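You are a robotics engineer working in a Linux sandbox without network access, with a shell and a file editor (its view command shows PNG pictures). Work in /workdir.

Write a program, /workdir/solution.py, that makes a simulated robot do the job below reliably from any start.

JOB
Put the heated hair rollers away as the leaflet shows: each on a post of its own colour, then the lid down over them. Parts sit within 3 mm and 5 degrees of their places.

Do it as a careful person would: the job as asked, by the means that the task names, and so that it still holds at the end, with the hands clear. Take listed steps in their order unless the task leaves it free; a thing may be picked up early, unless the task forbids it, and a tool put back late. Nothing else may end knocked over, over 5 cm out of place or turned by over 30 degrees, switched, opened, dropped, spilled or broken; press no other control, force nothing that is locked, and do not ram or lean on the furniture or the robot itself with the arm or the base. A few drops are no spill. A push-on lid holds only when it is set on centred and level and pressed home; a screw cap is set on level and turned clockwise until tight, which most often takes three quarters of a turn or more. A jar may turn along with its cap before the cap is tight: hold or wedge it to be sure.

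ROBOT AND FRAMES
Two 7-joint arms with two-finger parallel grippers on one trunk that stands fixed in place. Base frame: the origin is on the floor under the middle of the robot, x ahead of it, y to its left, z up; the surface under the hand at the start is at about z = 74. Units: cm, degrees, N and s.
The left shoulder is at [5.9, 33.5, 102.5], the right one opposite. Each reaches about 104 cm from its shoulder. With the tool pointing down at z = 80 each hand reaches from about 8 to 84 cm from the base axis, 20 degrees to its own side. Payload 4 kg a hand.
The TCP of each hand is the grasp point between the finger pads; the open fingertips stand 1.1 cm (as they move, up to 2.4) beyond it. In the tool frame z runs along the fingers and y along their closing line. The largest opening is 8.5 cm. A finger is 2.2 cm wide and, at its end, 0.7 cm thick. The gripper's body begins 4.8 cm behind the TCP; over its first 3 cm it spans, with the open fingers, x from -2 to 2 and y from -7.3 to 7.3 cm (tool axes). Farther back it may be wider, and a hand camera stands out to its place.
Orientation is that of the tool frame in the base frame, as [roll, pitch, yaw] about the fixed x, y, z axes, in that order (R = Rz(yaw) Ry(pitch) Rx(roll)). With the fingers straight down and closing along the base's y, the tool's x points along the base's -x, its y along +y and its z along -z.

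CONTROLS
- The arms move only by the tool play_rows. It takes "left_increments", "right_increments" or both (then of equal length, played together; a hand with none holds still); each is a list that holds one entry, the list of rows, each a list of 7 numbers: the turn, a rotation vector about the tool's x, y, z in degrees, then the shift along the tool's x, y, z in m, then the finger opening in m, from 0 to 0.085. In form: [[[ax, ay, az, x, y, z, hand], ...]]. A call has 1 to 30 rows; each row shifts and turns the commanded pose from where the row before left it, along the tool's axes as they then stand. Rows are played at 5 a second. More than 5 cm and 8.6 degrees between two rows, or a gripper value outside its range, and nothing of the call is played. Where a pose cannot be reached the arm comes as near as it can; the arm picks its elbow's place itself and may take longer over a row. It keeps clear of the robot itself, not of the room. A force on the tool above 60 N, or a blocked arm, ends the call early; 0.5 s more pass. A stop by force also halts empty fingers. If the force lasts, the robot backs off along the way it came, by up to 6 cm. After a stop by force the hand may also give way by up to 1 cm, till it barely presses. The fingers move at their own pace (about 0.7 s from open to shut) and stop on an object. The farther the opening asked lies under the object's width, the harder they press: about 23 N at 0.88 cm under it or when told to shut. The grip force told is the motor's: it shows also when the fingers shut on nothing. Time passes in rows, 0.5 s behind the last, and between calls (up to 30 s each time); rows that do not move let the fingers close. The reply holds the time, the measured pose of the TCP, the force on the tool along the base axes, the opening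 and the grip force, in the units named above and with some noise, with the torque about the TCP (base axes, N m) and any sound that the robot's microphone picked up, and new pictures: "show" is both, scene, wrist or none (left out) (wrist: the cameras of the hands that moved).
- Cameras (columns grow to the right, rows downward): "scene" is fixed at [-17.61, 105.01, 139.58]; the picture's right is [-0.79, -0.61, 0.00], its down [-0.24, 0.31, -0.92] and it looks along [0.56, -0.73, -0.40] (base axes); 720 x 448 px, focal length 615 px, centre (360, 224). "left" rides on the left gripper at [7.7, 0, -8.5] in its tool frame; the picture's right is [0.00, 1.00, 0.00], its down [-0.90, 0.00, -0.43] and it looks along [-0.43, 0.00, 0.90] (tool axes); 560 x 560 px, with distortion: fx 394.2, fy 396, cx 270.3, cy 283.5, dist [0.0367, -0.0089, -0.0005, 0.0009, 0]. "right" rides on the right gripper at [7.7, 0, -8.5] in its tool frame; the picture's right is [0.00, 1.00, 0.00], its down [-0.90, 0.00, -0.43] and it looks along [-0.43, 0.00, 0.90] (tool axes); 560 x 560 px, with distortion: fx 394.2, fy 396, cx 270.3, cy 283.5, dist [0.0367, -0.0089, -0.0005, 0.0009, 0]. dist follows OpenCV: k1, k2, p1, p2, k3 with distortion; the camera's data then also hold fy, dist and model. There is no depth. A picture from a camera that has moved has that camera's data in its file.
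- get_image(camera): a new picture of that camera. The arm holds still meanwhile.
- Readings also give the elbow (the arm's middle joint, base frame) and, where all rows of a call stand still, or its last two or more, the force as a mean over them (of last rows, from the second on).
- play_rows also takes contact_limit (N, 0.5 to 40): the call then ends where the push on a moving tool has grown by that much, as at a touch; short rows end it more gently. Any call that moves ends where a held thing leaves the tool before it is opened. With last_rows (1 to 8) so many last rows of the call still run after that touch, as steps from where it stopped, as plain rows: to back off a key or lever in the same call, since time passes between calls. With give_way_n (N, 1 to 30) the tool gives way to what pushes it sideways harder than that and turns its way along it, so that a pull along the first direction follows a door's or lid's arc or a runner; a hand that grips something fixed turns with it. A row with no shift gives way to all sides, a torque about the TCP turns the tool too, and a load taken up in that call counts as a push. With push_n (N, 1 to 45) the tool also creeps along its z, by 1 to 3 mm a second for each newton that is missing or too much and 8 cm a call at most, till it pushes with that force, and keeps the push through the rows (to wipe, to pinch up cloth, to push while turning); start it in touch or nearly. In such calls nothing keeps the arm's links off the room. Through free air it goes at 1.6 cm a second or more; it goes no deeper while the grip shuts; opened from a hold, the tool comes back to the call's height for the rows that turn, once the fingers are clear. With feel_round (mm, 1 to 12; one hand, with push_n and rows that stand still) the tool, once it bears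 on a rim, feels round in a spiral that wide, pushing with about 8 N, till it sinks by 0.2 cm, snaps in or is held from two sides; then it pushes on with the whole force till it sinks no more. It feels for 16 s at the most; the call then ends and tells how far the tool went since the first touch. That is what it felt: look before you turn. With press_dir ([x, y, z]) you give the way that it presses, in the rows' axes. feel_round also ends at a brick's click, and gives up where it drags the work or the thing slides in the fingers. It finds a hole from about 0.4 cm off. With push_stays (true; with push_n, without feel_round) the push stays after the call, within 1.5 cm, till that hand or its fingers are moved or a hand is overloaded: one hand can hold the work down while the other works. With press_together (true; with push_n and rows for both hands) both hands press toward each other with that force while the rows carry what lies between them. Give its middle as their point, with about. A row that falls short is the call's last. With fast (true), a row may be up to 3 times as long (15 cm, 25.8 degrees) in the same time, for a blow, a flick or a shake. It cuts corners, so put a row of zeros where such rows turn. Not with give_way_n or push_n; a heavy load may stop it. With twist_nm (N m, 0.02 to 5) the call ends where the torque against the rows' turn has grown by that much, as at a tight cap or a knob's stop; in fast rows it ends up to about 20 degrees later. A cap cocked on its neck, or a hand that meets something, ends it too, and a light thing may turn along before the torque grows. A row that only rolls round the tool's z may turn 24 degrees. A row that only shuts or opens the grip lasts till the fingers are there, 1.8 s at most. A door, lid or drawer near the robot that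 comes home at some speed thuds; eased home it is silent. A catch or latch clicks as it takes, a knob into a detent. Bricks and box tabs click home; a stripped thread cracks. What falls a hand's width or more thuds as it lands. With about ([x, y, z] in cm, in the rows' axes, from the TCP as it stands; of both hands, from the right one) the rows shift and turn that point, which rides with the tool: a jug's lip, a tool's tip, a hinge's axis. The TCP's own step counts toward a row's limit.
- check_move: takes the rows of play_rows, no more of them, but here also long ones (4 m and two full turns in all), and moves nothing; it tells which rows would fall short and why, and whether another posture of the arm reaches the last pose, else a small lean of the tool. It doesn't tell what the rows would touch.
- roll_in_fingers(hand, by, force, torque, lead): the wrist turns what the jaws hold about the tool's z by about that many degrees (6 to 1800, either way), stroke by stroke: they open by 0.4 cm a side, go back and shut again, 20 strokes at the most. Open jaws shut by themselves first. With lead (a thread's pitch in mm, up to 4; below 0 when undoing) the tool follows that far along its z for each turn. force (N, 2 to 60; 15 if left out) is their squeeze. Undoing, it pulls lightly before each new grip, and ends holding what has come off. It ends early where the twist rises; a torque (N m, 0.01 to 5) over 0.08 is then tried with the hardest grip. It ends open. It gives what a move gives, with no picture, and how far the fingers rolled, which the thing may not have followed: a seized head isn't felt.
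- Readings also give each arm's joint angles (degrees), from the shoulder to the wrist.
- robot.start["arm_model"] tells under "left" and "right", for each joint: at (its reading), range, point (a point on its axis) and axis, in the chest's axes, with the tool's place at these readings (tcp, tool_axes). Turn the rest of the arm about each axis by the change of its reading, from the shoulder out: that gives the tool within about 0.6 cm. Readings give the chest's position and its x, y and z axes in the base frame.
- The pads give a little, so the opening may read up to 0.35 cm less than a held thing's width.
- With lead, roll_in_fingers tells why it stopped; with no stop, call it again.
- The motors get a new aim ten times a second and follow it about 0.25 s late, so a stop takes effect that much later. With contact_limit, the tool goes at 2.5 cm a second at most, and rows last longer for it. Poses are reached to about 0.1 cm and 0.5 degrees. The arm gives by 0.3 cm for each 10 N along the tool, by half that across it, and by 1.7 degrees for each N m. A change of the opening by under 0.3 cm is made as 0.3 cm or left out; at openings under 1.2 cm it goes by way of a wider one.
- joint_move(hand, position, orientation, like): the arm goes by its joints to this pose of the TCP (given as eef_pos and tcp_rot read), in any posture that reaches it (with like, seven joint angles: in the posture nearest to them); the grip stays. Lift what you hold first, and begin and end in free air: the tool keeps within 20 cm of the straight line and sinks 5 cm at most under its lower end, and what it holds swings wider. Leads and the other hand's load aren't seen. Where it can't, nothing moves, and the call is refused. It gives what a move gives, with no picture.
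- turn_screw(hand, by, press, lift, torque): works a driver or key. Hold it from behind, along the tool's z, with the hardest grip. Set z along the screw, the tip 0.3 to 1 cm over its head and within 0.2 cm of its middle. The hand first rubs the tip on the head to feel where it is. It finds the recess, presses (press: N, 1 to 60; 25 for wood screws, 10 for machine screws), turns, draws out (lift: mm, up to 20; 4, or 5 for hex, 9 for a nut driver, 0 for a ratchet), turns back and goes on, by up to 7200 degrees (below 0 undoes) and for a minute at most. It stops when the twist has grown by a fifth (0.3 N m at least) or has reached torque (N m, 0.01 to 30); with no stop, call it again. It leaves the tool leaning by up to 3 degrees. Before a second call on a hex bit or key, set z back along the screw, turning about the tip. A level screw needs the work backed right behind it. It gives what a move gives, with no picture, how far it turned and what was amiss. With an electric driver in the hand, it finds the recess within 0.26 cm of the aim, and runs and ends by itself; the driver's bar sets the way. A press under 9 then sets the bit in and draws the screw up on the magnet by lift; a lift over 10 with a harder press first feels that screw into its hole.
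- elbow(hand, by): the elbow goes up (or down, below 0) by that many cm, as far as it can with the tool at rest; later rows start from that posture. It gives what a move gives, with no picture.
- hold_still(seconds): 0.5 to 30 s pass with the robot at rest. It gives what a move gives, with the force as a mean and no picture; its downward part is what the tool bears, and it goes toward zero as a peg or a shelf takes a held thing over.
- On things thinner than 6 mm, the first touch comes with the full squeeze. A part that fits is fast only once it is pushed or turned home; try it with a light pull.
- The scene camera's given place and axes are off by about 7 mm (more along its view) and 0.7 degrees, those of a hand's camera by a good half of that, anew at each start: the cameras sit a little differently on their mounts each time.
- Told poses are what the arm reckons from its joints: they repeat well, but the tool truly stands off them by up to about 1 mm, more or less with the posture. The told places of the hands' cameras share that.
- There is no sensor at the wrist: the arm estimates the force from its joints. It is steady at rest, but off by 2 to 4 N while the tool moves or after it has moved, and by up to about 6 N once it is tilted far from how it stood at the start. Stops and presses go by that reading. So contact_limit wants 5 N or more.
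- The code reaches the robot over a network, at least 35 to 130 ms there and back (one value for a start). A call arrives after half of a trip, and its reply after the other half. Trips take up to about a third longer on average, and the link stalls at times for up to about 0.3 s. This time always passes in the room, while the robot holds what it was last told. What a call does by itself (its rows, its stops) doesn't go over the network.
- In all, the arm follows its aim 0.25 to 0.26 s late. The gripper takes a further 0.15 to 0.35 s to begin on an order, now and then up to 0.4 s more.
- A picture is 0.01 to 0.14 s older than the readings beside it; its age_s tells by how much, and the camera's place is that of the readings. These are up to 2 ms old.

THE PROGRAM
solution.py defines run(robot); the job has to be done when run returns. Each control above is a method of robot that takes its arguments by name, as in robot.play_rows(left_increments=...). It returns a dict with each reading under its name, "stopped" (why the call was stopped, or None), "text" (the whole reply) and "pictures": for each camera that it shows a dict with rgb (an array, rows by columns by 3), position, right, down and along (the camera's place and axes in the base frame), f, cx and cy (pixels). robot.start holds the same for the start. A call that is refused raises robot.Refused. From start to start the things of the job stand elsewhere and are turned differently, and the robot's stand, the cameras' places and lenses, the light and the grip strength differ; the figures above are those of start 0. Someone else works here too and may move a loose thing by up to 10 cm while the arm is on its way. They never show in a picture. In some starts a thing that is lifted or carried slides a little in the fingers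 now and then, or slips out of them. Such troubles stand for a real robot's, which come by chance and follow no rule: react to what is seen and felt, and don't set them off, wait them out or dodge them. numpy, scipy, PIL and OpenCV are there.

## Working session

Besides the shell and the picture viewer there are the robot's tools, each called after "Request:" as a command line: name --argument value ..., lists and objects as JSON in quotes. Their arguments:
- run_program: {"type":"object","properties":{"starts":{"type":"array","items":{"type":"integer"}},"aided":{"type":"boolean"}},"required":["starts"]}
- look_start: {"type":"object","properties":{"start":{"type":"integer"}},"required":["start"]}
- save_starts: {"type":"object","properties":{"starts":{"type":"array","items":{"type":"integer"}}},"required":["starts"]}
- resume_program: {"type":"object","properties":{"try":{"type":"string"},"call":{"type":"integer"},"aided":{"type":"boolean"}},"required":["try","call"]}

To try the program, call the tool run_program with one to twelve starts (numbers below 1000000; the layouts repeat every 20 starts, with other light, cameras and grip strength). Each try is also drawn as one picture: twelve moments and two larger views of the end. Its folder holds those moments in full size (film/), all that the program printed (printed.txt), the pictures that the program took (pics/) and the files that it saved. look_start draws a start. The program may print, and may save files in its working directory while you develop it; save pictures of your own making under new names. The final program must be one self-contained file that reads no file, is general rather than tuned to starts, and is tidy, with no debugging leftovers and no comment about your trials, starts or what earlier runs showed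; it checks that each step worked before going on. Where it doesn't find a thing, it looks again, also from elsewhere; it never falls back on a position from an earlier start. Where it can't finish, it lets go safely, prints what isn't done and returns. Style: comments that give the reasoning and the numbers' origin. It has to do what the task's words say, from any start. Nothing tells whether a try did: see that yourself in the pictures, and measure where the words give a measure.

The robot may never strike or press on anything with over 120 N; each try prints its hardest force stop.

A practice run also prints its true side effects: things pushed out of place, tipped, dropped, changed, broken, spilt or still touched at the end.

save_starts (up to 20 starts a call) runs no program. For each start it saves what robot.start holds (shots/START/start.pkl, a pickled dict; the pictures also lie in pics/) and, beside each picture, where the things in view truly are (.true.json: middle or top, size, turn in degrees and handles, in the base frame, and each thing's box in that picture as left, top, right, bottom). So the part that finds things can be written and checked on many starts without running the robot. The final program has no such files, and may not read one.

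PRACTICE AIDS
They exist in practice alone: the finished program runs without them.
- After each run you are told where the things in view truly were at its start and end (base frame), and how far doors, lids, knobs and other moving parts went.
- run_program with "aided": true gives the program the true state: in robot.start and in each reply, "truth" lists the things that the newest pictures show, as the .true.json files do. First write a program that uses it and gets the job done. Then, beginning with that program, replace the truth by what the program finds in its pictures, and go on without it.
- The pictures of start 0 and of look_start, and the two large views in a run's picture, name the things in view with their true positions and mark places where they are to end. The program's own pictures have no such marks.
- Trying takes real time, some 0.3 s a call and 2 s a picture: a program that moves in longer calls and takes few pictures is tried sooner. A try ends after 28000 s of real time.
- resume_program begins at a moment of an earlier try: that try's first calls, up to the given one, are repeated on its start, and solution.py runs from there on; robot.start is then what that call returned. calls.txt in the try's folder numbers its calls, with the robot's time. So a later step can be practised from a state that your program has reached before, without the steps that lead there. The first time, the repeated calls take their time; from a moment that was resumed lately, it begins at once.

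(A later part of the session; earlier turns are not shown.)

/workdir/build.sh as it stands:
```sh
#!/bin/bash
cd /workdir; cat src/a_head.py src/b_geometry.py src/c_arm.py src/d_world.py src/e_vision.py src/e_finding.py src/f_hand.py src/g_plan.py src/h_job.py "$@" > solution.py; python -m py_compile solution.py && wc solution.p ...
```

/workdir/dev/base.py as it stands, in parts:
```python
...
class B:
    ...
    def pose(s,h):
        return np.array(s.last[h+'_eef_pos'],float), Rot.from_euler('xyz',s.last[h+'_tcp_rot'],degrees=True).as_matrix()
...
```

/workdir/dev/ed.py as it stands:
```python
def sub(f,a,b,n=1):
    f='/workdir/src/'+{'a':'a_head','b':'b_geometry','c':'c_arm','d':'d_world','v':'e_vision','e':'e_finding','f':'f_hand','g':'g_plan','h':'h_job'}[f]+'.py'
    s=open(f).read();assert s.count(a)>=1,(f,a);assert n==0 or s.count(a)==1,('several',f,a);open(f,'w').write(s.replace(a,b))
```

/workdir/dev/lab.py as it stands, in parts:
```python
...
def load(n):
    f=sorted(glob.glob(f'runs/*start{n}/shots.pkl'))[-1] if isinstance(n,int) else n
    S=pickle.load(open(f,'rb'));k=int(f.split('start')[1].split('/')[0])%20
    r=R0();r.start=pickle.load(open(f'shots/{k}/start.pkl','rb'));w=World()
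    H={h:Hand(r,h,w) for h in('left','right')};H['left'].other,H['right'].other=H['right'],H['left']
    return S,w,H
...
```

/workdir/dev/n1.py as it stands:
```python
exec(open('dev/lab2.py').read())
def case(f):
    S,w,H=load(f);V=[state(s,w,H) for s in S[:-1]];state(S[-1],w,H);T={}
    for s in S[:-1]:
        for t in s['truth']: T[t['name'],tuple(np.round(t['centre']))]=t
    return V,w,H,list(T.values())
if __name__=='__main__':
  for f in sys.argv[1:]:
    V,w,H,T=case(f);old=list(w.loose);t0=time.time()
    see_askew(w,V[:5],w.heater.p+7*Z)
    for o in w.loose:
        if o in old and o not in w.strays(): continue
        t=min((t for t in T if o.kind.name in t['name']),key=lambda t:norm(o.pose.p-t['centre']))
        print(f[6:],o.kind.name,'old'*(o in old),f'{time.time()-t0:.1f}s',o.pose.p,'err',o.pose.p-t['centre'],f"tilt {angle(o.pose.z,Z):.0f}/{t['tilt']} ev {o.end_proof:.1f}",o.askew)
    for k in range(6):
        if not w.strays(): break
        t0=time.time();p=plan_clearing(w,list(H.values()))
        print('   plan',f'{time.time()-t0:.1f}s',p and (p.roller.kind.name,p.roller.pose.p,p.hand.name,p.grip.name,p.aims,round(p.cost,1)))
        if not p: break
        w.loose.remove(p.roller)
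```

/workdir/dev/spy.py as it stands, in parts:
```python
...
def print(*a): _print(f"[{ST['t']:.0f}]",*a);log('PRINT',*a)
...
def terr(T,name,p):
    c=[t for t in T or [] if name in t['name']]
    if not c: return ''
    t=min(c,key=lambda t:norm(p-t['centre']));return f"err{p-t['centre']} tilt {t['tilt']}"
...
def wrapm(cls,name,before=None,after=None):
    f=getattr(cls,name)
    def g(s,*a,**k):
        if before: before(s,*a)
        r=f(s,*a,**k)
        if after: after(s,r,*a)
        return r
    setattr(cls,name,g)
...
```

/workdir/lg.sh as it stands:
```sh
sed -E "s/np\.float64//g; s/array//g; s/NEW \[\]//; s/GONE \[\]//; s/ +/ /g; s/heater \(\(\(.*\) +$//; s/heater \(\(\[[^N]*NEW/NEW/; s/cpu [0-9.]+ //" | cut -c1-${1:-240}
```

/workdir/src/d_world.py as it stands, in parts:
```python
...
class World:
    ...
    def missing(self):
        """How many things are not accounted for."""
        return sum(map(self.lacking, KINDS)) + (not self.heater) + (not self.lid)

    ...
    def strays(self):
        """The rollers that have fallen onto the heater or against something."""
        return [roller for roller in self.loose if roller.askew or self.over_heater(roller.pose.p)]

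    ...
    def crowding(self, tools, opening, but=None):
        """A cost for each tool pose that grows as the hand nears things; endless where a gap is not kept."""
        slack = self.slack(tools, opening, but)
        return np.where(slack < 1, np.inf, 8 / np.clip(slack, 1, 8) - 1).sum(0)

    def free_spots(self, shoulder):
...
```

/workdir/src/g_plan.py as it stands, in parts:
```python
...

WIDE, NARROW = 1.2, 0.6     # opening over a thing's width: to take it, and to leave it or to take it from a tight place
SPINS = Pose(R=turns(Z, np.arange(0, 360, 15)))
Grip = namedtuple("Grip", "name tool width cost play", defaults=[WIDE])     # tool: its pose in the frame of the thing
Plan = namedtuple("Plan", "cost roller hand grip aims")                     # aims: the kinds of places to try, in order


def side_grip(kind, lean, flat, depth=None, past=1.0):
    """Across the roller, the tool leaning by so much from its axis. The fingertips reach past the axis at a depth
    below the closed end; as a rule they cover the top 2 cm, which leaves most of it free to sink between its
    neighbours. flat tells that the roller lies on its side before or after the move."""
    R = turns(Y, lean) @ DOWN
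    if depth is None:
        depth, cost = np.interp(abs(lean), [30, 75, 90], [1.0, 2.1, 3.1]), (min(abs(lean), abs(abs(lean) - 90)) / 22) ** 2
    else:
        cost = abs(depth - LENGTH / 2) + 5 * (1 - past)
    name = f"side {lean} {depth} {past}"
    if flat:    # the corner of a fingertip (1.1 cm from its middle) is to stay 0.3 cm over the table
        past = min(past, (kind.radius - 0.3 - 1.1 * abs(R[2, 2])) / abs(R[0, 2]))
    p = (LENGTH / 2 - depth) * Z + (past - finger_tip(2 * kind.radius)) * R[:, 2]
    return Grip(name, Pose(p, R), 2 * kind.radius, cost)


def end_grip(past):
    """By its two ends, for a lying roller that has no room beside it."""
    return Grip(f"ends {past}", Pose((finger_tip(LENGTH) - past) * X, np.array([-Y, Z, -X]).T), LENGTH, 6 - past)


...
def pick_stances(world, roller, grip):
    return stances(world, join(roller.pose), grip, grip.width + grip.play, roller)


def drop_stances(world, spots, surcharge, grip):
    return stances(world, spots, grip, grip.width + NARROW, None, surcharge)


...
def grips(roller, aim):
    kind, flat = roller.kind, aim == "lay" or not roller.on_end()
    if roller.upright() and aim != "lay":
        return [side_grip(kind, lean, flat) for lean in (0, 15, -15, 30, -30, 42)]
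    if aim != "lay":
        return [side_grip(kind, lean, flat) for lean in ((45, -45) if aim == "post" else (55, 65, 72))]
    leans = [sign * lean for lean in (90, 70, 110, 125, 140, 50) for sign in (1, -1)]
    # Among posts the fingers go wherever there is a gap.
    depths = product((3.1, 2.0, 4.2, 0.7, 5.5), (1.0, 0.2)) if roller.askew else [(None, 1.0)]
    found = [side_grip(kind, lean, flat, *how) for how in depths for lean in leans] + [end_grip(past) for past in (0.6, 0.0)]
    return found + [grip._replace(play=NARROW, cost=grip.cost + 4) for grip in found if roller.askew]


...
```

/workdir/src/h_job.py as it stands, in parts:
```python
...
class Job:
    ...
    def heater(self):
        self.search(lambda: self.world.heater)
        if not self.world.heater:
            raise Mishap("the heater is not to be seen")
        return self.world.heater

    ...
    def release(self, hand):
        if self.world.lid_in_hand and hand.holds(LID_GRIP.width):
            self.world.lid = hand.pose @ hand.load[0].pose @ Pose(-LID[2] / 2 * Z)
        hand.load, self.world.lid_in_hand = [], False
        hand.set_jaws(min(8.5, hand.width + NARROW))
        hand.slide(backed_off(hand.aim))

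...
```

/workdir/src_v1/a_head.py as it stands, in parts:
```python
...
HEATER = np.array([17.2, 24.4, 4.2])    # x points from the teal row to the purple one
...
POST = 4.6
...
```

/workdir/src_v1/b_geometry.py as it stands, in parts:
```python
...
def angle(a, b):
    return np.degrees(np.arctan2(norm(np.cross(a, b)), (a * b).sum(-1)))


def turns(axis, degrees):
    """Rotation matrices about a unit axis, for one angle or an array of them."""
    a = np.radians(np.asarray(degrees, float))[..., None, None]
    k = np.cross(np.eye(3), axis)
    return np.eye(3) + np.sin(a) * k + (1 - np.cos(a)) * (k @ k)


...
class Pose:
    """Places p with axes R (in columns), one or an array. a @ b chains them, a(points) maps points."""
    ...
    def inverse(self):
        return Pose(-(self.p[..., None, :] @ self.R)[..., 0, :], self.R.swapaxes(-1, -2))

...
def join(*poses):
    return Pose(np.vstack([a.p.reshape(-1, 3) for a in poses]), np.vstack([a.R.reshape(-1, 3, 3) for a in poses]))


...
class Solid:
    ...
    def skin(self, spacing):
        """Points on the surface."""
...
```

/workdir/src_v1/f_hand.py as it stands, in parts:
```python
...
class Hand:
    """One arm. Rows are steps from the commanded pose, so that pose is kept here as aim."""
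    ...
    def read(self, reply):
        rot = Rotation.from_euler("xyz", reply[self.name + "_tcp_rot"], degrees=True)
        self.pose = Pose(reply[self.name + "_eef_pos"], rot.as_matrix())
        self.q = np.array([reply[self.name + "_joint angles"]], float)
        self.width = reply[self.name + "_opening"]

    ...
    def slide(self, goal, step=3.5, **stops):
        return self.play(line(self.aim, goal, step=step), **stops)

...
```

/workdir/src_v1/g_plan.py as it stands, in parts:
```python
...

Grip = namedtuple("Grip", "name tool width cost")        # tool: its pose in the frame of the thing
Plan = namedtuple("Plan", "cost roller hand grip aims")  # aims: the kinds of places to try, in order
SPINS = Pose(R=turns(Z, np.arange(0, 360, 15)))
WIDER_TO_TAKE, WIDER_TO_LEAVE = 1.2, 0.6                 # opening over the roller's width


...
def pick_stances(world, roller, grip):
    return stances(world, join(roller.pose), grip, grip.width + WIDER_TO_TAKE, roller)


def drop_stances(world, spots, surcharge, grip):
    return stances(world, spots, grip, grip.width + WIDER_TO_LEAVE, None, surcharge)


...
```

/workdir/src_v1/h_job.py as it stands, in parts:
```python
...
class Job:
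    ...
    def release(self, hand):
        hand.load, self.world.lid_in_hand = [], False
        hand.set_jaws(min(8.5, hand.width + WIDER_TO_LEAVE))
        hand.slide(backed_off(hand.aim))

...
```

```bash
cd /workdir && export OMP_NUM_THREADS=1 && cat > /tmp/e2.py <<'EOF'
exec(open('/workdir/dev/ed.py').read())
sub('g','''WIDE, NARROW = 1.2, 0.6     # opening over a thing's width: to take it, and to leave it or to take it from a tight place
SPINS = Pose(R=turns(Z, np.arange(0, 360, 15)))
Grip = namedtuple("Grip", "name tool width cost play", defaults=[WIDE])     # tool: its pose in the frame of the thing
Plan = namedtuple("Plan", "cost roller hand grip aims")                     # aims: the kinds of places to try, in order
''','''Grip = namedtuple("Grip", "name tool width cost")        # tool: its pose in the frame of the thing
Plan = namedtuple("Plan", "cost roller hand grip aims")  # aims: the kinds of places to try, in order
SPINS = Pose(R=turns(Z, np.arange(0, 360, 15)))
WIDER_TO_TAKE, WIDER_TO_LEAVE = 1.2, 0.6                 # opening over the roller's width
''')
sub('g','grip.width + grip.play','grip.width + WIDER_TO_TAKE')
sub('g','grip.width + NARROW','grip.width + WIDER_TO_LEAVE')
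sub('h','grip.width + grip.play','grip.width + WIDER_TO_TAKE')
sub('h','hand.width + NARROW','hand.width + WIDER_TO_LEAVE')
sub('g','''    # Among posts the fingers go wherever there is a gap.
    depths = product((3.1, 2.0, 4.2, 0.7, 5.5), (1.0, 0.2)) if roller.askew else [(None, 1.0)]
    found = [side_grip(kind, lean, flat, *how) for how in depths for lean in leans] + [end_grip(past) for past in (0.6, 0.0)]
    return found + [grip._replace(play=NARROW, cost=grip.cost + 4) for grip in found if roller.askew]
''','''    found = [side_grip(kind, lean, flat) for lean in leans] + [end_grip(past) for past in (0.6, 0.0)]
    if roller.askew:    # among posts the fingers go wherever there is a gap, which may be only 0.4 cm wider than they are
        found += [side_grip(kind, lean, flat, depth, past) for lean in leans for past in (1.0, 0.2)
                  for depth in np.linspace(0.7, 5.5, 25 if abs(lean) == 90 else 5)]
    return found
''')
sub('g','''name = f"side {lean} {depth} {past}"''','''name = f"side {lean} {depth:.1f} {past}"''')
sub('d','''        """A cost for each tool pose that grows as the hand nears things; endless where a gap is not kept."""
        slack = self.slack(tools, opening, but)
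        return np.where(slack < 1, np.inf, 8 / np.clip(slack, 1, 8) - 1).sum(0)''','''        """A cost for each tool pose that grows as the hand nears things; endless where a gap is not kept.
        Half the gap has to do for a roller that lies askew."""
        slack, least = self.slack(tools, opening, but), 0.5 if but and but.askew else 1.0
        return np.where(slack < least, np.inf, 8 / np.clip(slack, least, 8) - 1).sum(0)''')
EOF
python /tmp/e2.py && ./build.sh && time python dev/n1.py cases/start78/*.pkl 2>&1 | cut -c1-200
```

```text
 1839 12254 96322 solution.py
start78/011_62.pkl teal  0.6s [61.36  4.85 80.3 ] err [-0.04 -0.05 -0.  ] tilt 90/90 ev 0.0 True
   plan 9.6s ('pink', array([63.88,  4.03, 82.3 ]), 'left', 'side 0 1.0 1.0', ('stand',), np.float64(2.8))
   plan 9.2s ('pink', array([58.8 ,  6.19, 82.3 ]), 'left', 'side 0 1.0 1.0', ('stand',), np.float64(2.0))
   plan 9.9s ('purple', array([61.75, -0.97, 82.3 ]), 'right', 'side 0 1.0 1.0', ('stand',), np.float64(0.7))
   plan 10.5s ('purple', array([56.67,  1.2 , 82.3 ]), 'right', 'side 0 1.0 1.0', ('stand',), np.float64(0.7))
   plan 5.4s ('teal', array([61.36,  4.85, 80.3 ]), 'left', 'side -90 5.5 0.2', ('lay',), np.float64(56.0))
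start78/011_70.pkl teal  1.5s [61.21  4.91 80.31] err [0.01 0.01 0.01] tilt 90/90 ev 0.9 True
start78/011_70.pkl teal  1.5s [64.7   7.61 83.07] err [-0.    0.01 -0.03] tilt 48/47 ev 2.6 True
   plan 7.6s ('teal', array([64.7 ,  7.61, 83.07]), 'left', 'side -50 0.7 1.0', ('lay',), np.float64(23.1))
   plan 9.8s ('pink', array([58.8 ,  6.18, 82.28]), 'left', 'side 0 1.0 1.0', ('stand',), np.float64(2.8))
   plan 10.5s ('pink', array([63.89,  4.01, 82.28]), 'left', 'side 0 1.0 1.0', ('stand',), np.float64(2.3))
   plan 9.9s ('purple', array([61.76, -0.98, 82.28]), 'right', 'side 0 1.0 1.0', ('stand',), np.float64(0.7))
   plan 9.9s ('purple', array([56.67,  1.19, 82.28]), 'right', 'side 0 1.0 1.0', ('stand',), np.float64(0.7))
   plan 5.0s ('teal', array([61.21,  4.91, 80.31]), 'left', 'side -90 5.5 0.2', ('lay',), np.float64(50.4))
start78/011_90.pkl teal  1.1s [61.22  4.88 80.32] err [ 0.02 -0.02  0.02] tilt 90/90 ev 0.0 True
start78/011_90.pkl teal  1.1s [67.11  5.77 80.32] err [ 0.01 -0.03  0.02] tilt 90/90 ev 0.7 True
   plan 12.3s ('pink', array([58.84,  6.19, 82.33]), 'left', 'side 0 1.0 1.0', ('stand',), np.float64(2.8))
   plan 11.3s ('pink', array([63.93,  4.02, 82.33]), 'left', 'side 0 1.0 1.0', ('stand',), np.float64(2.0))
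   plan 12.4s ('purple', array([61.8 , -0.97, 82.34]), 'right', 'side 0 1.0 1.0', ('stand',), np.float64(0.7))
   plan 12.4s ('teal', array([63.31,  9.63, 82.32]), 'left', 'side 0 1.0 1.0', ('stand',), np.float64(0.8))
   plan 13.9s ('purple', array([56.72,  1.19, 82.34]), 'right', 'side 0 1.0 1.0', ('stand',), np.float64(0.7))
   plan 4.7s ('teal', array([61.22,  4.88, 80.32]), 'left', 'side 90 0.7 0.2', ('lay',), np.float64(52.8))
real	2m49.642s
user	2m47.420s
sys	0m0.279s
```

```bash
cd /workdir && export OMP_NUM_THREADS=1 && cat > dev/drop.py <<'EOF'

# ======== stress test: lets go of the load on purpose over the heater
RND=np.random.default_rng(int(abs(time.time()*1000))%2**31)
P_CARRY,P_LID=0.2,1.0
ST.update(armed=False,drops=0,lid_drops=0)
def arm(s,r,h,thing,*a):
    ST['armed']=RND.random()<(P_LID*(ST['lid_drops']<2) if thing=='lid' else P_CARRY*(ST['drops']<4)*(not thing.askew));ST['late']=RND.random()<0.3
wrapm(Job,'take',after=arm)
_play=Hand.play
def let_go(s,rest):
    ST['armed']=False;ST['drops']+=1;ST['lid_drops']+=s.world.lid_in_hand
    s.opening=s.width+1.0;_play(s,join(rest,rest[-1]));s.opening=0.0;_play(s,s.aim)
def play(s,path,**stops):
    w=s.world
    if ST['armed'] and s.load and w.heater and s.opening==0 and not ST['late']:
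        P=join(path);c=(P@s.load[0].pose).p;margin=8 if w.lid_in_hand else 1.0
        over=(np.abs(w.heater.inverse()(c))[:,:2]<HEATER[:2]/2+margin).all(1)&(P(s.load[0].skin(2))[...,2].min(1)>w.heater.p[2]+HEATER[2]+POST)
        if over.any():
            k=RND.choice(np.nonzero(over)[0])
            print('DROP on the way',w.lid_in_hand,w.heater.inverse()(c[k]),f'row {k}/{len(P)}')
            if k>1: _play(s,P[:k-1])
            let_go(s,P[max(0,k-1) if k>1 else 0:][:4])
            return False
    return _play(s,path,**stops)
Hand.play=play
def late(s,load,spot,gap,on_heater,*a):
    if ST['armed'] and on_heater:
        h=load.hand;off=RND.normal(0,2.0 if s.world.lid_in_hand else 1.5,3)*[1,1,0];print('DROP late',s.world.lid_in_hand,off);ST['armed']=False;h.slide(h.aim+off);let_go(h,join(h.aim))
wrapm(Job,'lower',late)
EOF
cat >> dev/spy.py <<'EOF'
_see_askew=see_askew
def see_askew(w,views,point):
    t0=time.process_time();_see_askew(w,views,point);T=sum((v.truth or [] for v in views),[])
    print('SURVEY',point,[v.id for v in views],f'{time.process_time()-t0:.0f}s missing',w.missing(),[(o.kind.name,o.pose.p,round(float(angle(o.pose.z,Z))),terr(T,o.kind.name,o.pose.p)) for o in w.strays()],
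          'lid',w.lid and (w.lid.p,round(float(angle(w.lid.z,Z))),terr(T,'lid',w.lid(5.3*Z))))
EOF
./build.sh dev/spy.py dev/drop.py
```

```text
  1948  12656 103534 solution.py
```

Request:
run_program --starts '[81,82,83,84,86,87]' --aided true

```text
start 81: the program ran to its end; ended at 1466 s after 834 calls; force stops 0; side effects: none; picture: runs/012_start81/film.png
truly, at the start (base frame, cm): roller heater middle [61.8, 20.8, 79.4], turned -85.0 degrees; large purple roller middle [43.7, 9.1, 77.1], turned 8.0 degrees; large purple roller middle [47.1, -25.0, 75.9], turned 172.0 degrees; large purple roller middle [64.1, -24.9, 75.9], turned 177.0 degrees; large purple roller middle [78.7, 13.9, 78.1], turned 173.0 degrees; medium pink roller middle [50.9, -10.9, 78.1], turned 68.0 degrees; medium pink roller middle [48.0, 18.2, 78.1], turned 36.0 degrees; medium pink roller middle [79.2, -12.2, 78.1], turned -102.0 degrees; medium pink roller middle [67.9, -11.5, 78.1], turned -123.0 degrees; small teal roller middle [50.9, -4.2, 78.1], turned 151.0 degrees; small teal roller middle [50.2, 1.4, 78.1], turned -134.0 degrees; small teal roller middle [78.0, -18.5, 78.1], turned -94.0 degrees; small teal roller middle [76.8, 19.6, 78.1], turned -158.0 degrees; small teal roller middle [58.8, 3.1, 78.1], turned 107.0 degrees; clear roller lid middle [62.5, 49.3, 80.3], turned 133.0 degrees; roller board middle [64.0, 15.0, 74.5], turned -90.0 degrees
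truly, at the end (base frame, cm): roller heater middle [61.8, 20.8, 79.4], turned -85.0 degrees; large purple roller middle [66.1, 29.4, 82.3], turned 18.0 degrees; large purple roller middle [66.5, 23.9, 82.3], turned -75.0 degrees; large purple roller middle [67.0, 18.5, 82.3], turned 178.0 degrees; large purple roller middle [67.4, 13.0, 82.3], turned 148.0 degrees; medium pink roller middle [62.1, 12.6, 82.3], turned 179.0 degrees; medium pink roller middle [61.6, 18.0, 82.3], turned 25.0 degrees; medium pink roller middle [60.7, 29.0, 82.3], turned -37.0 degrees; medium pink roller middle [61.1, 23.5, 82.3], turned -178.0 degrees; small teal roller middle [55.8, 29.1, 82.3], turned 156.0 degrees; small teal roller middle [57.3, 11.6, 82.3], turned -94.0 degrees; small teal roller middle [56.5, 20.4, 82.3], turned -46.0 degrees; small teal roller middle [56.2, 24.7, 82.3], turned -76.0 degrees; small teal roller middle [56.9, 16.0, 82.3], turned 46.0 degrees; clear roller lid middle [61.9, 20.8, 83.7], turned 95.0 degrees
[574] DROP on the way False [-5.43 -8.84 15.09] row 7/8
[578] the teal roller has left the fingers; planning anew
[616] SURVEY [58.71 15.47 80.34] [76, 77, 78, 79, 80] 1s missing 0 [('teal', array([58.76, 15.51, 80.31]), 90, 'err[-0.04 -0.09  0.01] tilt 90')] lid (array([62.5 , 49.23, 75.06]), 0, 'err[-0.   -0.06  0.06] tilt 0')
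[689] SURVEY [58.76 15.51 80.31] [86, 87, 88, 89, 90] 1s missing 0 [('teal', array([58.76, 15.48, 80.31]), 90, 'err[-0.04 -0.12  0.01] tilt 90')] lid (array([62.5 , 49.23, 75.06]), 0, 'err[-0.   -0.06  0.06] tilt 0')
[762] SURVEY [58.76 15.48 80.31] [96, 97, 98, 99, 100] 1s missing 0 [('teal', array([58.77, 15.48, 80.31]), 90, 'err[-0.03 -0.12  0.01] tilt 90')] lid (array([62.5 , 49.23, 75.06]), 0, 'err[-0.   -0.06  0.06] tilt 0')
[949] DROP on the way False [-5.42 -0.02 17.15] row 0/2
[952] the teal roller has left the fingers; planning anew
[1082] DROP on the way True [ 0.3   3.16 16.14] row 11/14
[1088] the lid has left the fingers; planning anew
[1344] SURVEY [62.27 20.54 82.  ] [166, 167, 168, 169, 170] 2s missing 0 [] lid (array([60.68, 26.47, 78.85]), 6, 'err[ 0.07 -0.09 -0.08] tilt 6')
[1390] DROP on the way True [-0.01  0.01 16.1 ] row 4/6
[1393] the lid has left the fingers; planning anew
[1425] SURVEY [61.87 20.71 79.  ] [177, 178, 179, 180, 181] 2s missing 0 [] lid (array([61.94, 20.91, 79.14]), 0, 'err[ 0.03 -0.07 -0.06] tilt 0')
[1466] Done: all rollers are on their posts and the lid is down.
[1466] cpu 165 views 188

start 82: the program ran to its end; ended at 1702 s after 895 calls; force stops 0; side effects: roller small on the floor; picture: runs/012_start82/film.png
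truly, at the start (base frame, cm): roller heater middle [58.5, 5.0, 79.4], turned -90.0 degrees; large purple roller middle [42.4, 4.3, 75.9], turned 78.0 degrees; large purple roller middle [57.4, -28.5, 78.1], turned 22.0 degrees; large purple roller middle [68.9, -32.0, 77.1], turned 114.0 degrees; large purple roller middle [77.1, 11.9, 78.1], turned 80.0 degrees; medium pink roller middle [44.1, -14.6, 77.1], turned 150.0 degrees; medium pink roller middle [53.2, -13.8, 78.1], turned 31.0 degrees; medium pink roller middle [75.7, -22.3, 78.1], turned 99.0 degrees; medium pink roller middle [60.0, -10.7, 78.1], turned -61.0 degrees; small teal roller middle [49.2, -20.6, 78.1], turned 57.0 degrees; small teal roller middle [49.8, -33.2, 75.1], turned -174.0 degrees; small teal roller middle [83.8, -21.7, 75.1], turned -4.0 degrees; small teal roller middle [76.6, -14.1, 78.1], turned 50.0 degrees; small teal roller middle [62.5, -17.0, 78.1], turned 117.0 degrees; clear roller lid middle [65.0, 33.9, 80.3], turned -107.0 degrees; roller board middle [64.0, 5.0, 74.5], turned -90.0 degrees
truly, at the end (base frame, cm): roller heater middle [58.5, 5.0, 79.4], turned -90.0 degrees; large purple roller middle [63.5, 2.3, 82.3], turned 118.0 degrees; large purple roller middle [63.5, 7.7, 82.3], turned 37.0 degrees; large purple roller middle [63.5, -3.2, 82.3], turned 144.0 degrees; large purple roller middle [63.5, 13.3, 82.3], turned 22.0 degrees; medium pink roller middle [58.1, -3.2, 82.3], turned 165.0 degrees; medium pink roller middle [58.0, 7.8, 82.3], turned 15.0 degrees; medium pink roller middle [58.1, 2.2, 82.3], turned 99.0 degrees; medium pink roller middle [58.1, 13.3, 82.3], turned -150.0 degrees; small teal roller middle [53.2, 5.0, 82.3], turned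 49.0 degrees; small teal roller middle [53.2, 9.4, 82.3], turned -1.0 degrees; small teal roller middle [53.2, 13.8, 82.3], turned 20.0 degrees; small teal roller middle [53.2, -3.8, 82.3], turned 100.0 degrees; clear roller lid middle [65.0, 33.9, 80.3], turned -107.0 degrees
[187] what was to be gripped is not seen where it was; planning anew
[399] DROP on the way False [-0.5   8.26 15.07] row 1/2
[401] the pink roller has left the fingers; planning anew
[504] DROP on the way False [-5.43 -0.01 15.08] row 1/2
[506] the teal roller has left the fingers; planning anew
[650] DROP on the way False [-5.42  4.42 15.07] row 1/2
[653] the teal roller has left the fingers; planning anew
[728] DROP on the way False [-6.83 -4.87 24.24] row 23/29
[737] the teal roller has left the fingers; planning anew
[974] SURVEY [58.66  5.07 82.  ] [112, 113, 114, 115, 116] 0s missing 1 [] lid (array([64.75, 34.04, 75.17]), 0, 'err[-0.25  0.14  0.17] tilt 0')
[1021] SURVEY [51.36  0.44 82.  ] [117, 118, 119, 120, 121] 0s missing 1 [] lid (array([64.75, 34.04, 75.17]), 0, 'err[-0.25  0.14  0.17] tilt 0')
[1118] FEEL
[1378] SURVEY [58.46  5.04 82.  ] [154, 155, 156, 157, 158] 0s missing 1 [] lid (array([64.76, 34.01, 75.19]), 0, 'err[-0.24  0.11  0.19] tilt 0')
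[1425] SURVEY [51.36  0.44 82.  ] [159, 160, 161, 162, 163] 0s missing 1 [] lid (array([64.76, 34.01, 75.19]), 0, 'err[-0.24  0.11  0.19] tilt 0')
[1646] SURVEY [58.47  5.09 82.  ] [186, 187, 188, 189, 190] 0s missing 1 [] lid (array([64.75, 34.06, 75.19]), 0, 'err[-0.26  0.16  0.19] tilt 0')
[1692] SURVEY [51.36  0.44 82.  ] [191, 192, 193, 194, 195] 0s missing 1 [] lid (array([64.75, 34.06, 75.19]), 0, 'err[-0.26  0.16  0.19] tilt 0')
[1702] Not done: 1 teal roller(s) not on their posts; the lid is not seen down.
[1702] cpu 110 views 196

start 83: the program ran to its end; ended at 711 s after 437 calls; force stops 0; side effects: none; picture: runs/012_start83/film.png
truly, at the start (base frame, cm): roller heater middle [63.5, 17.5, 79.4], turned -172.0 degrees; large purple roller middle [61.5, 0.9, 78.1], turned -5.0 degrees; large purple roller middle [62.2, -29.8, 75.9], turned 83.0 degrees; large purple roller middle [81.7, -24.7, 78.1], turned -107.0 degrees; large purple roller middle [75.1, 0.4, 78.1], turned 16.0 degrees; medium pink roller middle [54.6, -23.7, 78.1], turned -57.0 degrees; medium pink roller middle [60.6, -17.9, 78.1], turned -170.0 degrees; medium pink roller middle [64.4, -6.3, 78.1], turned -93.0 degrees; medium pink roller middle [88.6, -14.1, 75.5], turned 90.0 degrees; small teal roller middle [49.7, -7.1, 77.1], turned -117.0 degrees; small teal roller middle [50.9, -11.1, 77.1], turned 97.0 degrees; small teal roller middle [65.9, -20.5, 78.1], turned 133.0 degrees; small teal roller middle [74.0, -12.2, 78.1], turned -87.0 degrees; small teal roller middle [70.6, -23.3, 78.1], turned -149.0 degrees; clear roller lid middle [69.9, 42.2, 80.3], turned -87.0 degrees; roller board middle [69.0, 10.0, 74.5], turned -90.0 degrees
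truly, at the end (base frame, cm): roller heater middle [63.5, 17.5, 79.4], turned -172.0 degrees; large purple roller middle [66.9, 12.9, 82.3], turned 3.0 degrees; large purple roller middle [72.3, 13.6, 82.3], turned -172.0 degrees; large purple roller middle [56.0, 11.4, 82.3], turned -55.0 degrees; large purple roller middle [61.5, 12.2, 82.3], turned -36.0 degrees; medium pink roller middle [60.7, 17.5, 82.3], turned -95.0 degrees; medium pink roller middle [81.0, 30.1, 76.5], turned 135.0 degrees; medium pink roller middle [55.2, 16.8, 82.3], turned -129.0 degrees; medium pink roller middle [66.2, 18.3, 82.3], turned 154.0 degrees; small teal roller middle [49.7, -7.1, 77.1], turned -117.0 degrees; small teal roller middle [50.9, -11.1, 77.1], turned 97.0 degrees; small teal roller middle [65.9, -20.5, 78.1], turned 133.0 degrees; small teal roller middle [74.0, -12.2, 78.1], turned -87.0 degrees; small teal roller middle [70.6, -23.3, 78.1], turned -149.0 degrees; clear roller lid middle [69.9, 42.2, 80.3], turned -87.0 degrees
[460] DROP on the way False [-0.55  8.3  15.19] row 15/16
[466] the pink roller has left the fingers; planning anew
[711] Not done: 1 pink, 5 teal roller(s) not on their posts; the lid is not seen down.
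[711] cpu 75 views 95

start 84: the program ran to its end; ended at 42 s after 11 calls; force stops 0; side effects: none; picture: runs/012_start84/film.png
truly, at the start (base frame, cm): roller heater middle [58.5, 10.0, 79.4], turned -90.0 degrees; large purple roller middle [45.0, 6.1, 77.1], turned 66.0 degrees; large purple roller middle [48.2, -18.6, 78.1], turned 169.0 degrees; large purple roller middle [64.9, -15.9, 78.1], turned 162.0 degrees; large purple roller middle [73.5, -2.8, 78.1], turned -179.0 degrees; medium pink roller middle [50.2, -24.4, 78.1], turned 35.0 degrees; medium pink roller middle [44.0, -7.2, 77.1], turned 46.0 degrees; medium pink roller middle [76.3, -24.2, 78.1], turned 164.0 degrees; medium pink roller middle [70.8, -23.3, 78.1], turned 66.0 degrees; small teal roller middle [42.1, -2.1, 77.1], turned 64.0 degrees; small teal roller middle [57.5, -23.2, 78.1], turned -117.0 degrees; small teal roller middle [58.8, -16.3, 78.1], turned 28.0 degrees; small teal roller middle [78.8, 18.6, 78.1], turned -36.0 degrees; small teal roller middle [76.2, -15.5, 78.1], turned 141.0 degrees; clear roller lid middle [58.3, 39.9, 80.3], turned 88.0 degrees; roller board middle [64.0, 10.0, 74.5], turned -90.0 degrees
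truly, at the end (base frame, cm): roller heater middle [58.5, 10.0, 79.4], turned -90.0 degrees; large purple roller middle [45.0, 6.1, 77.1], turned 66.0 degrees; large purple roller middle [48.2, -18.6, 78.1], turned 169.0 degrees; large purple roller middle [64.9, -15.9, 78.1], turned 162.0 degrees; large purple roller middle [73.5, -2.8, 78.1], turned -179.0 degrees; medium pink roller middle [50.2, -24.4, 78.1], turned 35.0 degrees; medium pink roller middle [44.0, -7.2, 77.1], turned 46.0 degrees; medium pink roller middle [76.3, -24.2, 78.1], turned 164.0 degrees; medium pink roller middle [70.8, -23.3, 78.1], turned 66.0 degrees; small teal roller middle [42.1, -2.1, 77.1], turned 64.0 degrees; small teal roller middle [57.5, -23.2, 78.1], turned -117.0 degrees; small teal roller middle [58.8, -16.3, 78.1], turned 28.0 degrees; small teal roller middle [78.8, 18.6, 78.1], turned -36.0 degrees; small teal roller middle [76.2, -15.5, 78.1], turned 141.0 degrees; clear roller lid middle [58.3, 39.9, 80.3], turned 88.0 degrees
side; planning anew
[7] the right arm finds no way to the side; planning anew
[7] the right arm finds no way to the side; planning anew
[7] the right arm finds no way to the side; planning anew
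[7] the right arm finds no way to the side; planning anew
[7] the right arm finds no way to the side; planning anew
[7] the right arm finds no way to the side; planning anew
[7] the right arm finds no way to the side; planning anew
[7] the right arm finds no way to the side; planning anew
[7] the right arm finds no way to the side; planning anew
[7] the right arm finds no way to the side; planning anew
[7] the right arm finds no way to the side; planning anew
[7] the right arm finds no way to the side; planning anew
[7] the right arm finds no way to the side; planning anew
[7] the right arm finds no way to the side; planning anew
[7] the right arm finds no way to the side; planning anew
[7] the right arm finds no way to the side; planning anew
[7] the right arm finds no way to the side; planning anew
[7] the right arm finds no way to the side; planning anew
[7] the right arm finds no way to the side; planning anew
[7] the right arm finds no way to the side; planning anew
[7] the right arm finds no way to the side; planning anew
[7] the right arm finds no way to the side; planning anew
[7] the right arm finds no way to the side; planning anew
[7] the right arm finds no way to the side; planning anew
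[7] the right arm finds no way to the side; planning anew
[7] the right arm finds no way to the side; planning anew
[7] the right arm finds no way to the side; planning anew
[7] the right arm finds no way to the side; planning anew
[7] the right arm finds no way to the side; planning anew
[7] the right arm finds no way to the side; planning anew
[7] the right arm finds no way to the side; planning anew
[7] the right arm finds no way to the side; planning anew
[7] the right arm finds no way to the side; planning anew
[7] the right arm finds no way to the side; planning anew
[7] the right arm finds no way to the side; planning anew
[7] the right arm finds no way to the side; planning anew
[7] the right arm finds no way to the side; planning anew
[7] the right arm finds no way to the side; planning anew
[7] the right arm finds no way to the side; planning anew
[7] the right arm finds no way to the side; planning anew
[42] the right arm finds no way to the side
[42] Not done: 4 purple, 4 pink, 5 teal roller(s) not on their posts; the lid is not seen down.
[42] cpu 57 views 4

start 86: the program ran to its end; ended at 1103 s after 589 calls; force stops 0; side effects: none; picture: runs/012_start86/film.png
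truly, at the start (base frame, cm): roller heater middle [58.5, 20.0, 79.4], turned -90.0 degrees; large purple roller middle [57.5, -10.1, 78.1], turned -8.0 degrees; large purple roller middle [44.1, 4.5, 77.1], turned -35.0 degrees; large purple roller middle [64.0, -4.3, 78.1], turned -90.0 degrees; large purple roller middle [72.4, 20.8, 78.1], turned -66.0 degrees; medium pink roller middle [43.6, -3.2, 77.1], turned -168.0 degrees; medium pink roller middle [50.7, -18.9, 75.5], turned 4.0 degrees; medium pink roller middle [77.9, -9.5, 78.1], turned 3.0 degrees; medium pink roller middle [65.6, -18.1, 75.5], turned 0.0 degrees; small teal roller middle [51.9, -1.1, 78.1], turned 127.0 degrees; small teal roller middle [53.9, -19.7, 75.1], turned -86.0 degrees; small teal roller middle [61.1, 3.3, 78.1], turned 44.0 degrees; small teal roller middle [73.8, 9.5, 78.1], turned 10.0 degrees; small teal roller middle [76.0, -16.3, 77.1], turned 25.0 degrees; clear roller lid middle [63.9, 54.1, 80.3], turned -109.0 degrees; roller board middle [64.0, 20.0, 74.5], turned -90.0 degrees
truly, at the end (base frame, cm): roller heater middle [58.5, 20.0, 79.4], turned -90.0 degrees; large purple roller middle [63.5, 11.7, 82.3], turned 51.0 degrees; large purple roller middle [63.5, 22.8, 82.3], turned -50.0 degrees; large purple roller middle [63.5, 28.3, 82.3], turned 145.0 degrees; large purple roller middle [63.5, 17.2, 82.3], turned -156.0 degrees; medium pink roller middle [58.1, 11.7, 82.3], turned -124.0 degrees; medium pink roller middle [58.1, 28.2, 82.3], turned 35.0 degrees; medium pink roller middle [58.1, 22.7, 82.3], turned 32.0 degrees; medium pink roller middle [58.1, 17.2, 82.3], turned 71.0 degrees; small teal roller middle [63.3, 4.8, 76.1], turned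 44.0 degrees; small teal roller middle [53.2, 15.6, 82.3], turned -1.0 degrees; small teal roller middle [53.2, 20.0, 82.3], turned -133.0 degrees; small teal roller middle [53.2, 28.8, 82.3], turned 11.0 degrees; small teal roller middle [53.2, 11.2, 82.3], turned 25.0 degrees; clear roller lid middle [63.9, 54.1, 80.3], turned -109.0 degrees
[119] DROP on the way False [ 4.92  2.77 15.08] row 12/13
[125] the purple roller has left the fingers; planning anew
[147] DROP on the way False [ 4.92 -8.29 15.1 ] row 8/10
[152] the purple roller has left the fingers; planning anew
[197] SURVEY [63.53 12.06 79.  ] [18, 19, 20, 21, 22] 0s missing 0 [] lid (array([63.85, 54.04, 74.99]), 0, 'err[-0.04 -0.06 -0.01] tilt 0')
[216] the purple roller has left the fingers; planning anew
[707] DROP late False [ 1.01 -0.54  0.  ]
[712] the teal roller has left the fingers; planning anew
[1103] Not done: 1 teal roller(s) not on their posts; the lid is not seen down.
[1103] cpu 110 views 114

start 87: the program ran to its end; ended at 1733 s after 944 calls; force stops 0; side effects: none; picture: runs/012_start87/film.png
truly, at the start (base frame, cm): roller heater middle [58.5, 5.0, 79.4], turned -90.0 degrees; large purple roller middle [56.6, -25.3, 78.1], turned -175.0 degrees; large purple roller middle [42.9, -18.2, 75.9], turned -85.0 degrees; large purple roller middle [62.5, -18.7, 78.1], turned -180.0 degrees; large purple roller middle [78.6, -3.9, 78.1], turned 93.0 degrees; medium pink roller middle [49.1, -27.2, 78.1], turned -40.0 degrees; medium pink roller middle [57.0, -34.3, 75.5], turned -177.0 degrees; medium pink roller middle [78.7, -34.1, 75.5], turned 176.0 degrees; medium pink roller middle [62.2, -10.4, 78.1], turned -160.0 degrees; small teal roller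 middle [45.4, -8.0, 77.1], turned 134.0 degrees; small teal roller middle [45.0, 4.5, 77.1], turned -124.0 degrees; small teal roller middle [74.8, -22.1, 78.1], turned -4.0 degrees; small teal roller middle [75.4, -17.0, 78.1], turned 138.0 degrees; small teal roller middle [74.1, -26.8, 78.1], turned 164.0 degrees; clear roller lid middle [65.6, 39.1, 80.3], turned 102.0 degrees; roller board middle [64.0, 5.0, 74.5], turned -90.0 degrees
truly, at the end (base frame, cm): roller heater middle [58.5, 5.0, 79.4], turned -90.0 degrees; large purple roller middle [63.5, 13.3, 82.3], turned 27.0 degrees; large purple roller middle [63.5, 2.2, 82.3], turned 142.0 degrees; large purple roller middle [63.4, -3.2, 82.3], turned -170.0 degrees; large purple roller middle [63.5, 7.8, 82.3], turned 93.0 degrees; medium pink roller middle [58.1, 13.3, 82.3], turned 96.0 degrees; medium pink roller middle [58.1, 2.2, 82.3], turned 101.0 degrees; medium pink roller middle [58.1, 7.8, 82.3], turned -54.0 degrees; medium pink roller middle [58.1, -3.2, 82.3], turned 156.0 degrees; small teal roller middle [53.2, -3.7, 82.3], turned 144.0 degrees; small teal roller middle [53.2, 5.0, 82.3], turned -147.0 degrees; small teal roller middle [53.2, 13.8, 82.3], turned -39.0 degrees; small teal roller middle [53.2, 9.4, 82.3], turned -160.0 degrees; small teal roller middle [53.2, 0.6, 82.3], turned -139.0 degrees; clear roller lid middle [58.5, 5.0, 83.7], turned 90.0 degrees
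[123] DROP on the way False [ 4.92 -8.29 15.09] row 9/10
[128] the purple roller has left the fingers; planning anew
[153] DROP on the way False [ 4.24 -0.55 15.15] row 12/15
[159] the purple roller has left the fingers; planning anew
[197] SURVEY [63.27  7.49 79.  ] [22, 23, 24, 25, 26] 1s missing 0 [] lid (array([65.59, 38.99, 74.93]), 0, 'err[-0.01 -0.12 -0.07] tilt 0')
[225] what was to be gripped is not seen where it was; planning anew
[333] the purple roller has left the fingers; planning anew
[459] the pink roller has left the fingers; planning anew
[635] DROP late False [ 1.01 -0.54  0.  ]
[640] the teal roller has left the fingers; planning anew
[916] DROP on the way True [ 2.09 10.24 16.19] row 10/15
[922] the lid has left the fingers; planning anew
[1207] SURVEY [58.71  4.92 82.  ] [143, 144, 145, 146, 147] 2s missing 0 [] lid (array([58.35, 14.94, 79.35]), 20, 'err[ 0.08 -0.02 -0.08] tilt 20')
[1254] the lid has left the fingers; planning anew
[1288] SURVEY [58.24 16.53 79.  ] [154, 155, 156, 157, 158] 2s missing 0 [] lid (array([57.24, 14.85, 78.98]), 20, 'err[-0.03 -0.01 -0.03] tilt 19')
[1348] DROP late True [1.85 1.57 0.  ]
[1353] the lid has left the fingers; planning anew
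[1674] SURVEY [58.7   4.94 82.  ] [190, 191, 192, 193, 194] 2s missing 0 [] lid (array([58.5 ,  5.93, 79.19]), 0, 'err[-0.    0.04 -0.01] tilt 0')
[1733] Done: all rollers are on their posts and the lid is down.
[1733] cpu 166 views 201
```

```bash
cd /workdir && ls runs/012_start84 runs/012_start83 && head -30 runs/012_start84/log.txt | ./lg.sh 330; cat dev/lab.py
```

```text
runs/012_start83:
calls.txt
film
film.png
log.txt
pics
printed.txt
shots.pkl
solution.py

runs/012_start84:
calls.txt
film
film.png
log.txt
pics
printed.txt
shots.pkl
solution.py
import sys,pickle,glob,time,os
for f in 'a_head b_geometry c_arm d_world e_vision e_finding f_hand g_plan'.split():
    if os.path.exists(f'src/{f}.py'): exec(compile(open(f'src/{f}.py').read(),f,'exec'))
np.set_printoptions(precision=2,suppress=True,linewidth=200)
class R0: pass
def load(n):
    f=sorted(glob.glob(f'runs/*start{n}/shots.pkl'))[-1] if isinstance(n,int) else n
    S=pickle.load(open(f,'rb'));k=int(f.split('start')[1].split('/')[0])%20
    r=R0();r.start=pickle.load(open(f'shots/{k}/start.pkl','rb'));w=World()
    H={h:Hand(r,h,w) for h in('left','right')};H['left'].other,H['right'].other=H['right'],H['left']
    return S,w,H
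def mk(s,H):
    h=H[s['cam']];h.pose=Pose(s['p'],s['R']);h.width=s['width'];h.q=s['q'];h.other.q=s['oq']
    return View(dict(s['pic'],rgb=cv2.imdecode(s['pic']['rgb'],1)),h)
KN={k.name:k for k in KINDS}
def setw(w,s):
    w.board=Pose(s['board']);w.leaflet=(w.board.p[1]-22,w.board.p[1]+22);w.heater=Pose(*s['heater']);w.lid=s['lid'] and Pose(*s['lid'])
    w.loose=[Roller(KN[k],Pose(p,R)) for k,p,R in s['loose']]
    for p,f in zip(w.posts,s['filled']): p.filled=f
def draw(view,items,sc=2,crop=None):
    im=cv2.resize(view.picture['rgb'][:,:,::-1].copy(),None,fx=sc,fy=sc,interpolation=cv2.INTER_CUBIC)
    for pose,parts,bl in items:
        for p in parts:
            pts,_=view.outline(pose,p);pts=pts[view.sees(pose(pts),bl)]
            for u in view.pixels(pose(pts)): cv2.circle(im,tuple(((u+.5)*sc-.5).round().astype(int)),1 if sc>1 else 0,(0,255,255),-1)
    return im
def tile(t,cols,out='view/a.jpg'):
    t=list(t)
    while len(t)%cols:t.append(t[0]*0)
    cv2.imwrite(out,np.vstack([np.hstack(t[i:i+cols]) for i in range(0,len(t),cols)]),[cv2.IMWRITE_JPEG_QUALITY,93])
STARTS=[21,22,23,25,26,27,29,33,34,39]

def calibrated(n,H):
    f=f'view/M{n}.pkl'
    if os.path.exists(f):
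        x=pickle.load(open(f,'rb'));H['left'].mount=nudge(x[:6]);H['right'].mount=nudge(x[6:])bash: ./lg.sh: Permission denied
```

```bash
cd /workdir && for s in 83 86; do echo "--- $s"; grep -v "^  c\|steer" runs/012_start$s/log.txt | sed -n '/DROP/,$p' | tail -n 42 | ./lg.sh 200; done
```

```text
--- 83
--- 86bash: ./lg.sh: Permission denied
bash: ./lg.sh: Permission denied
```

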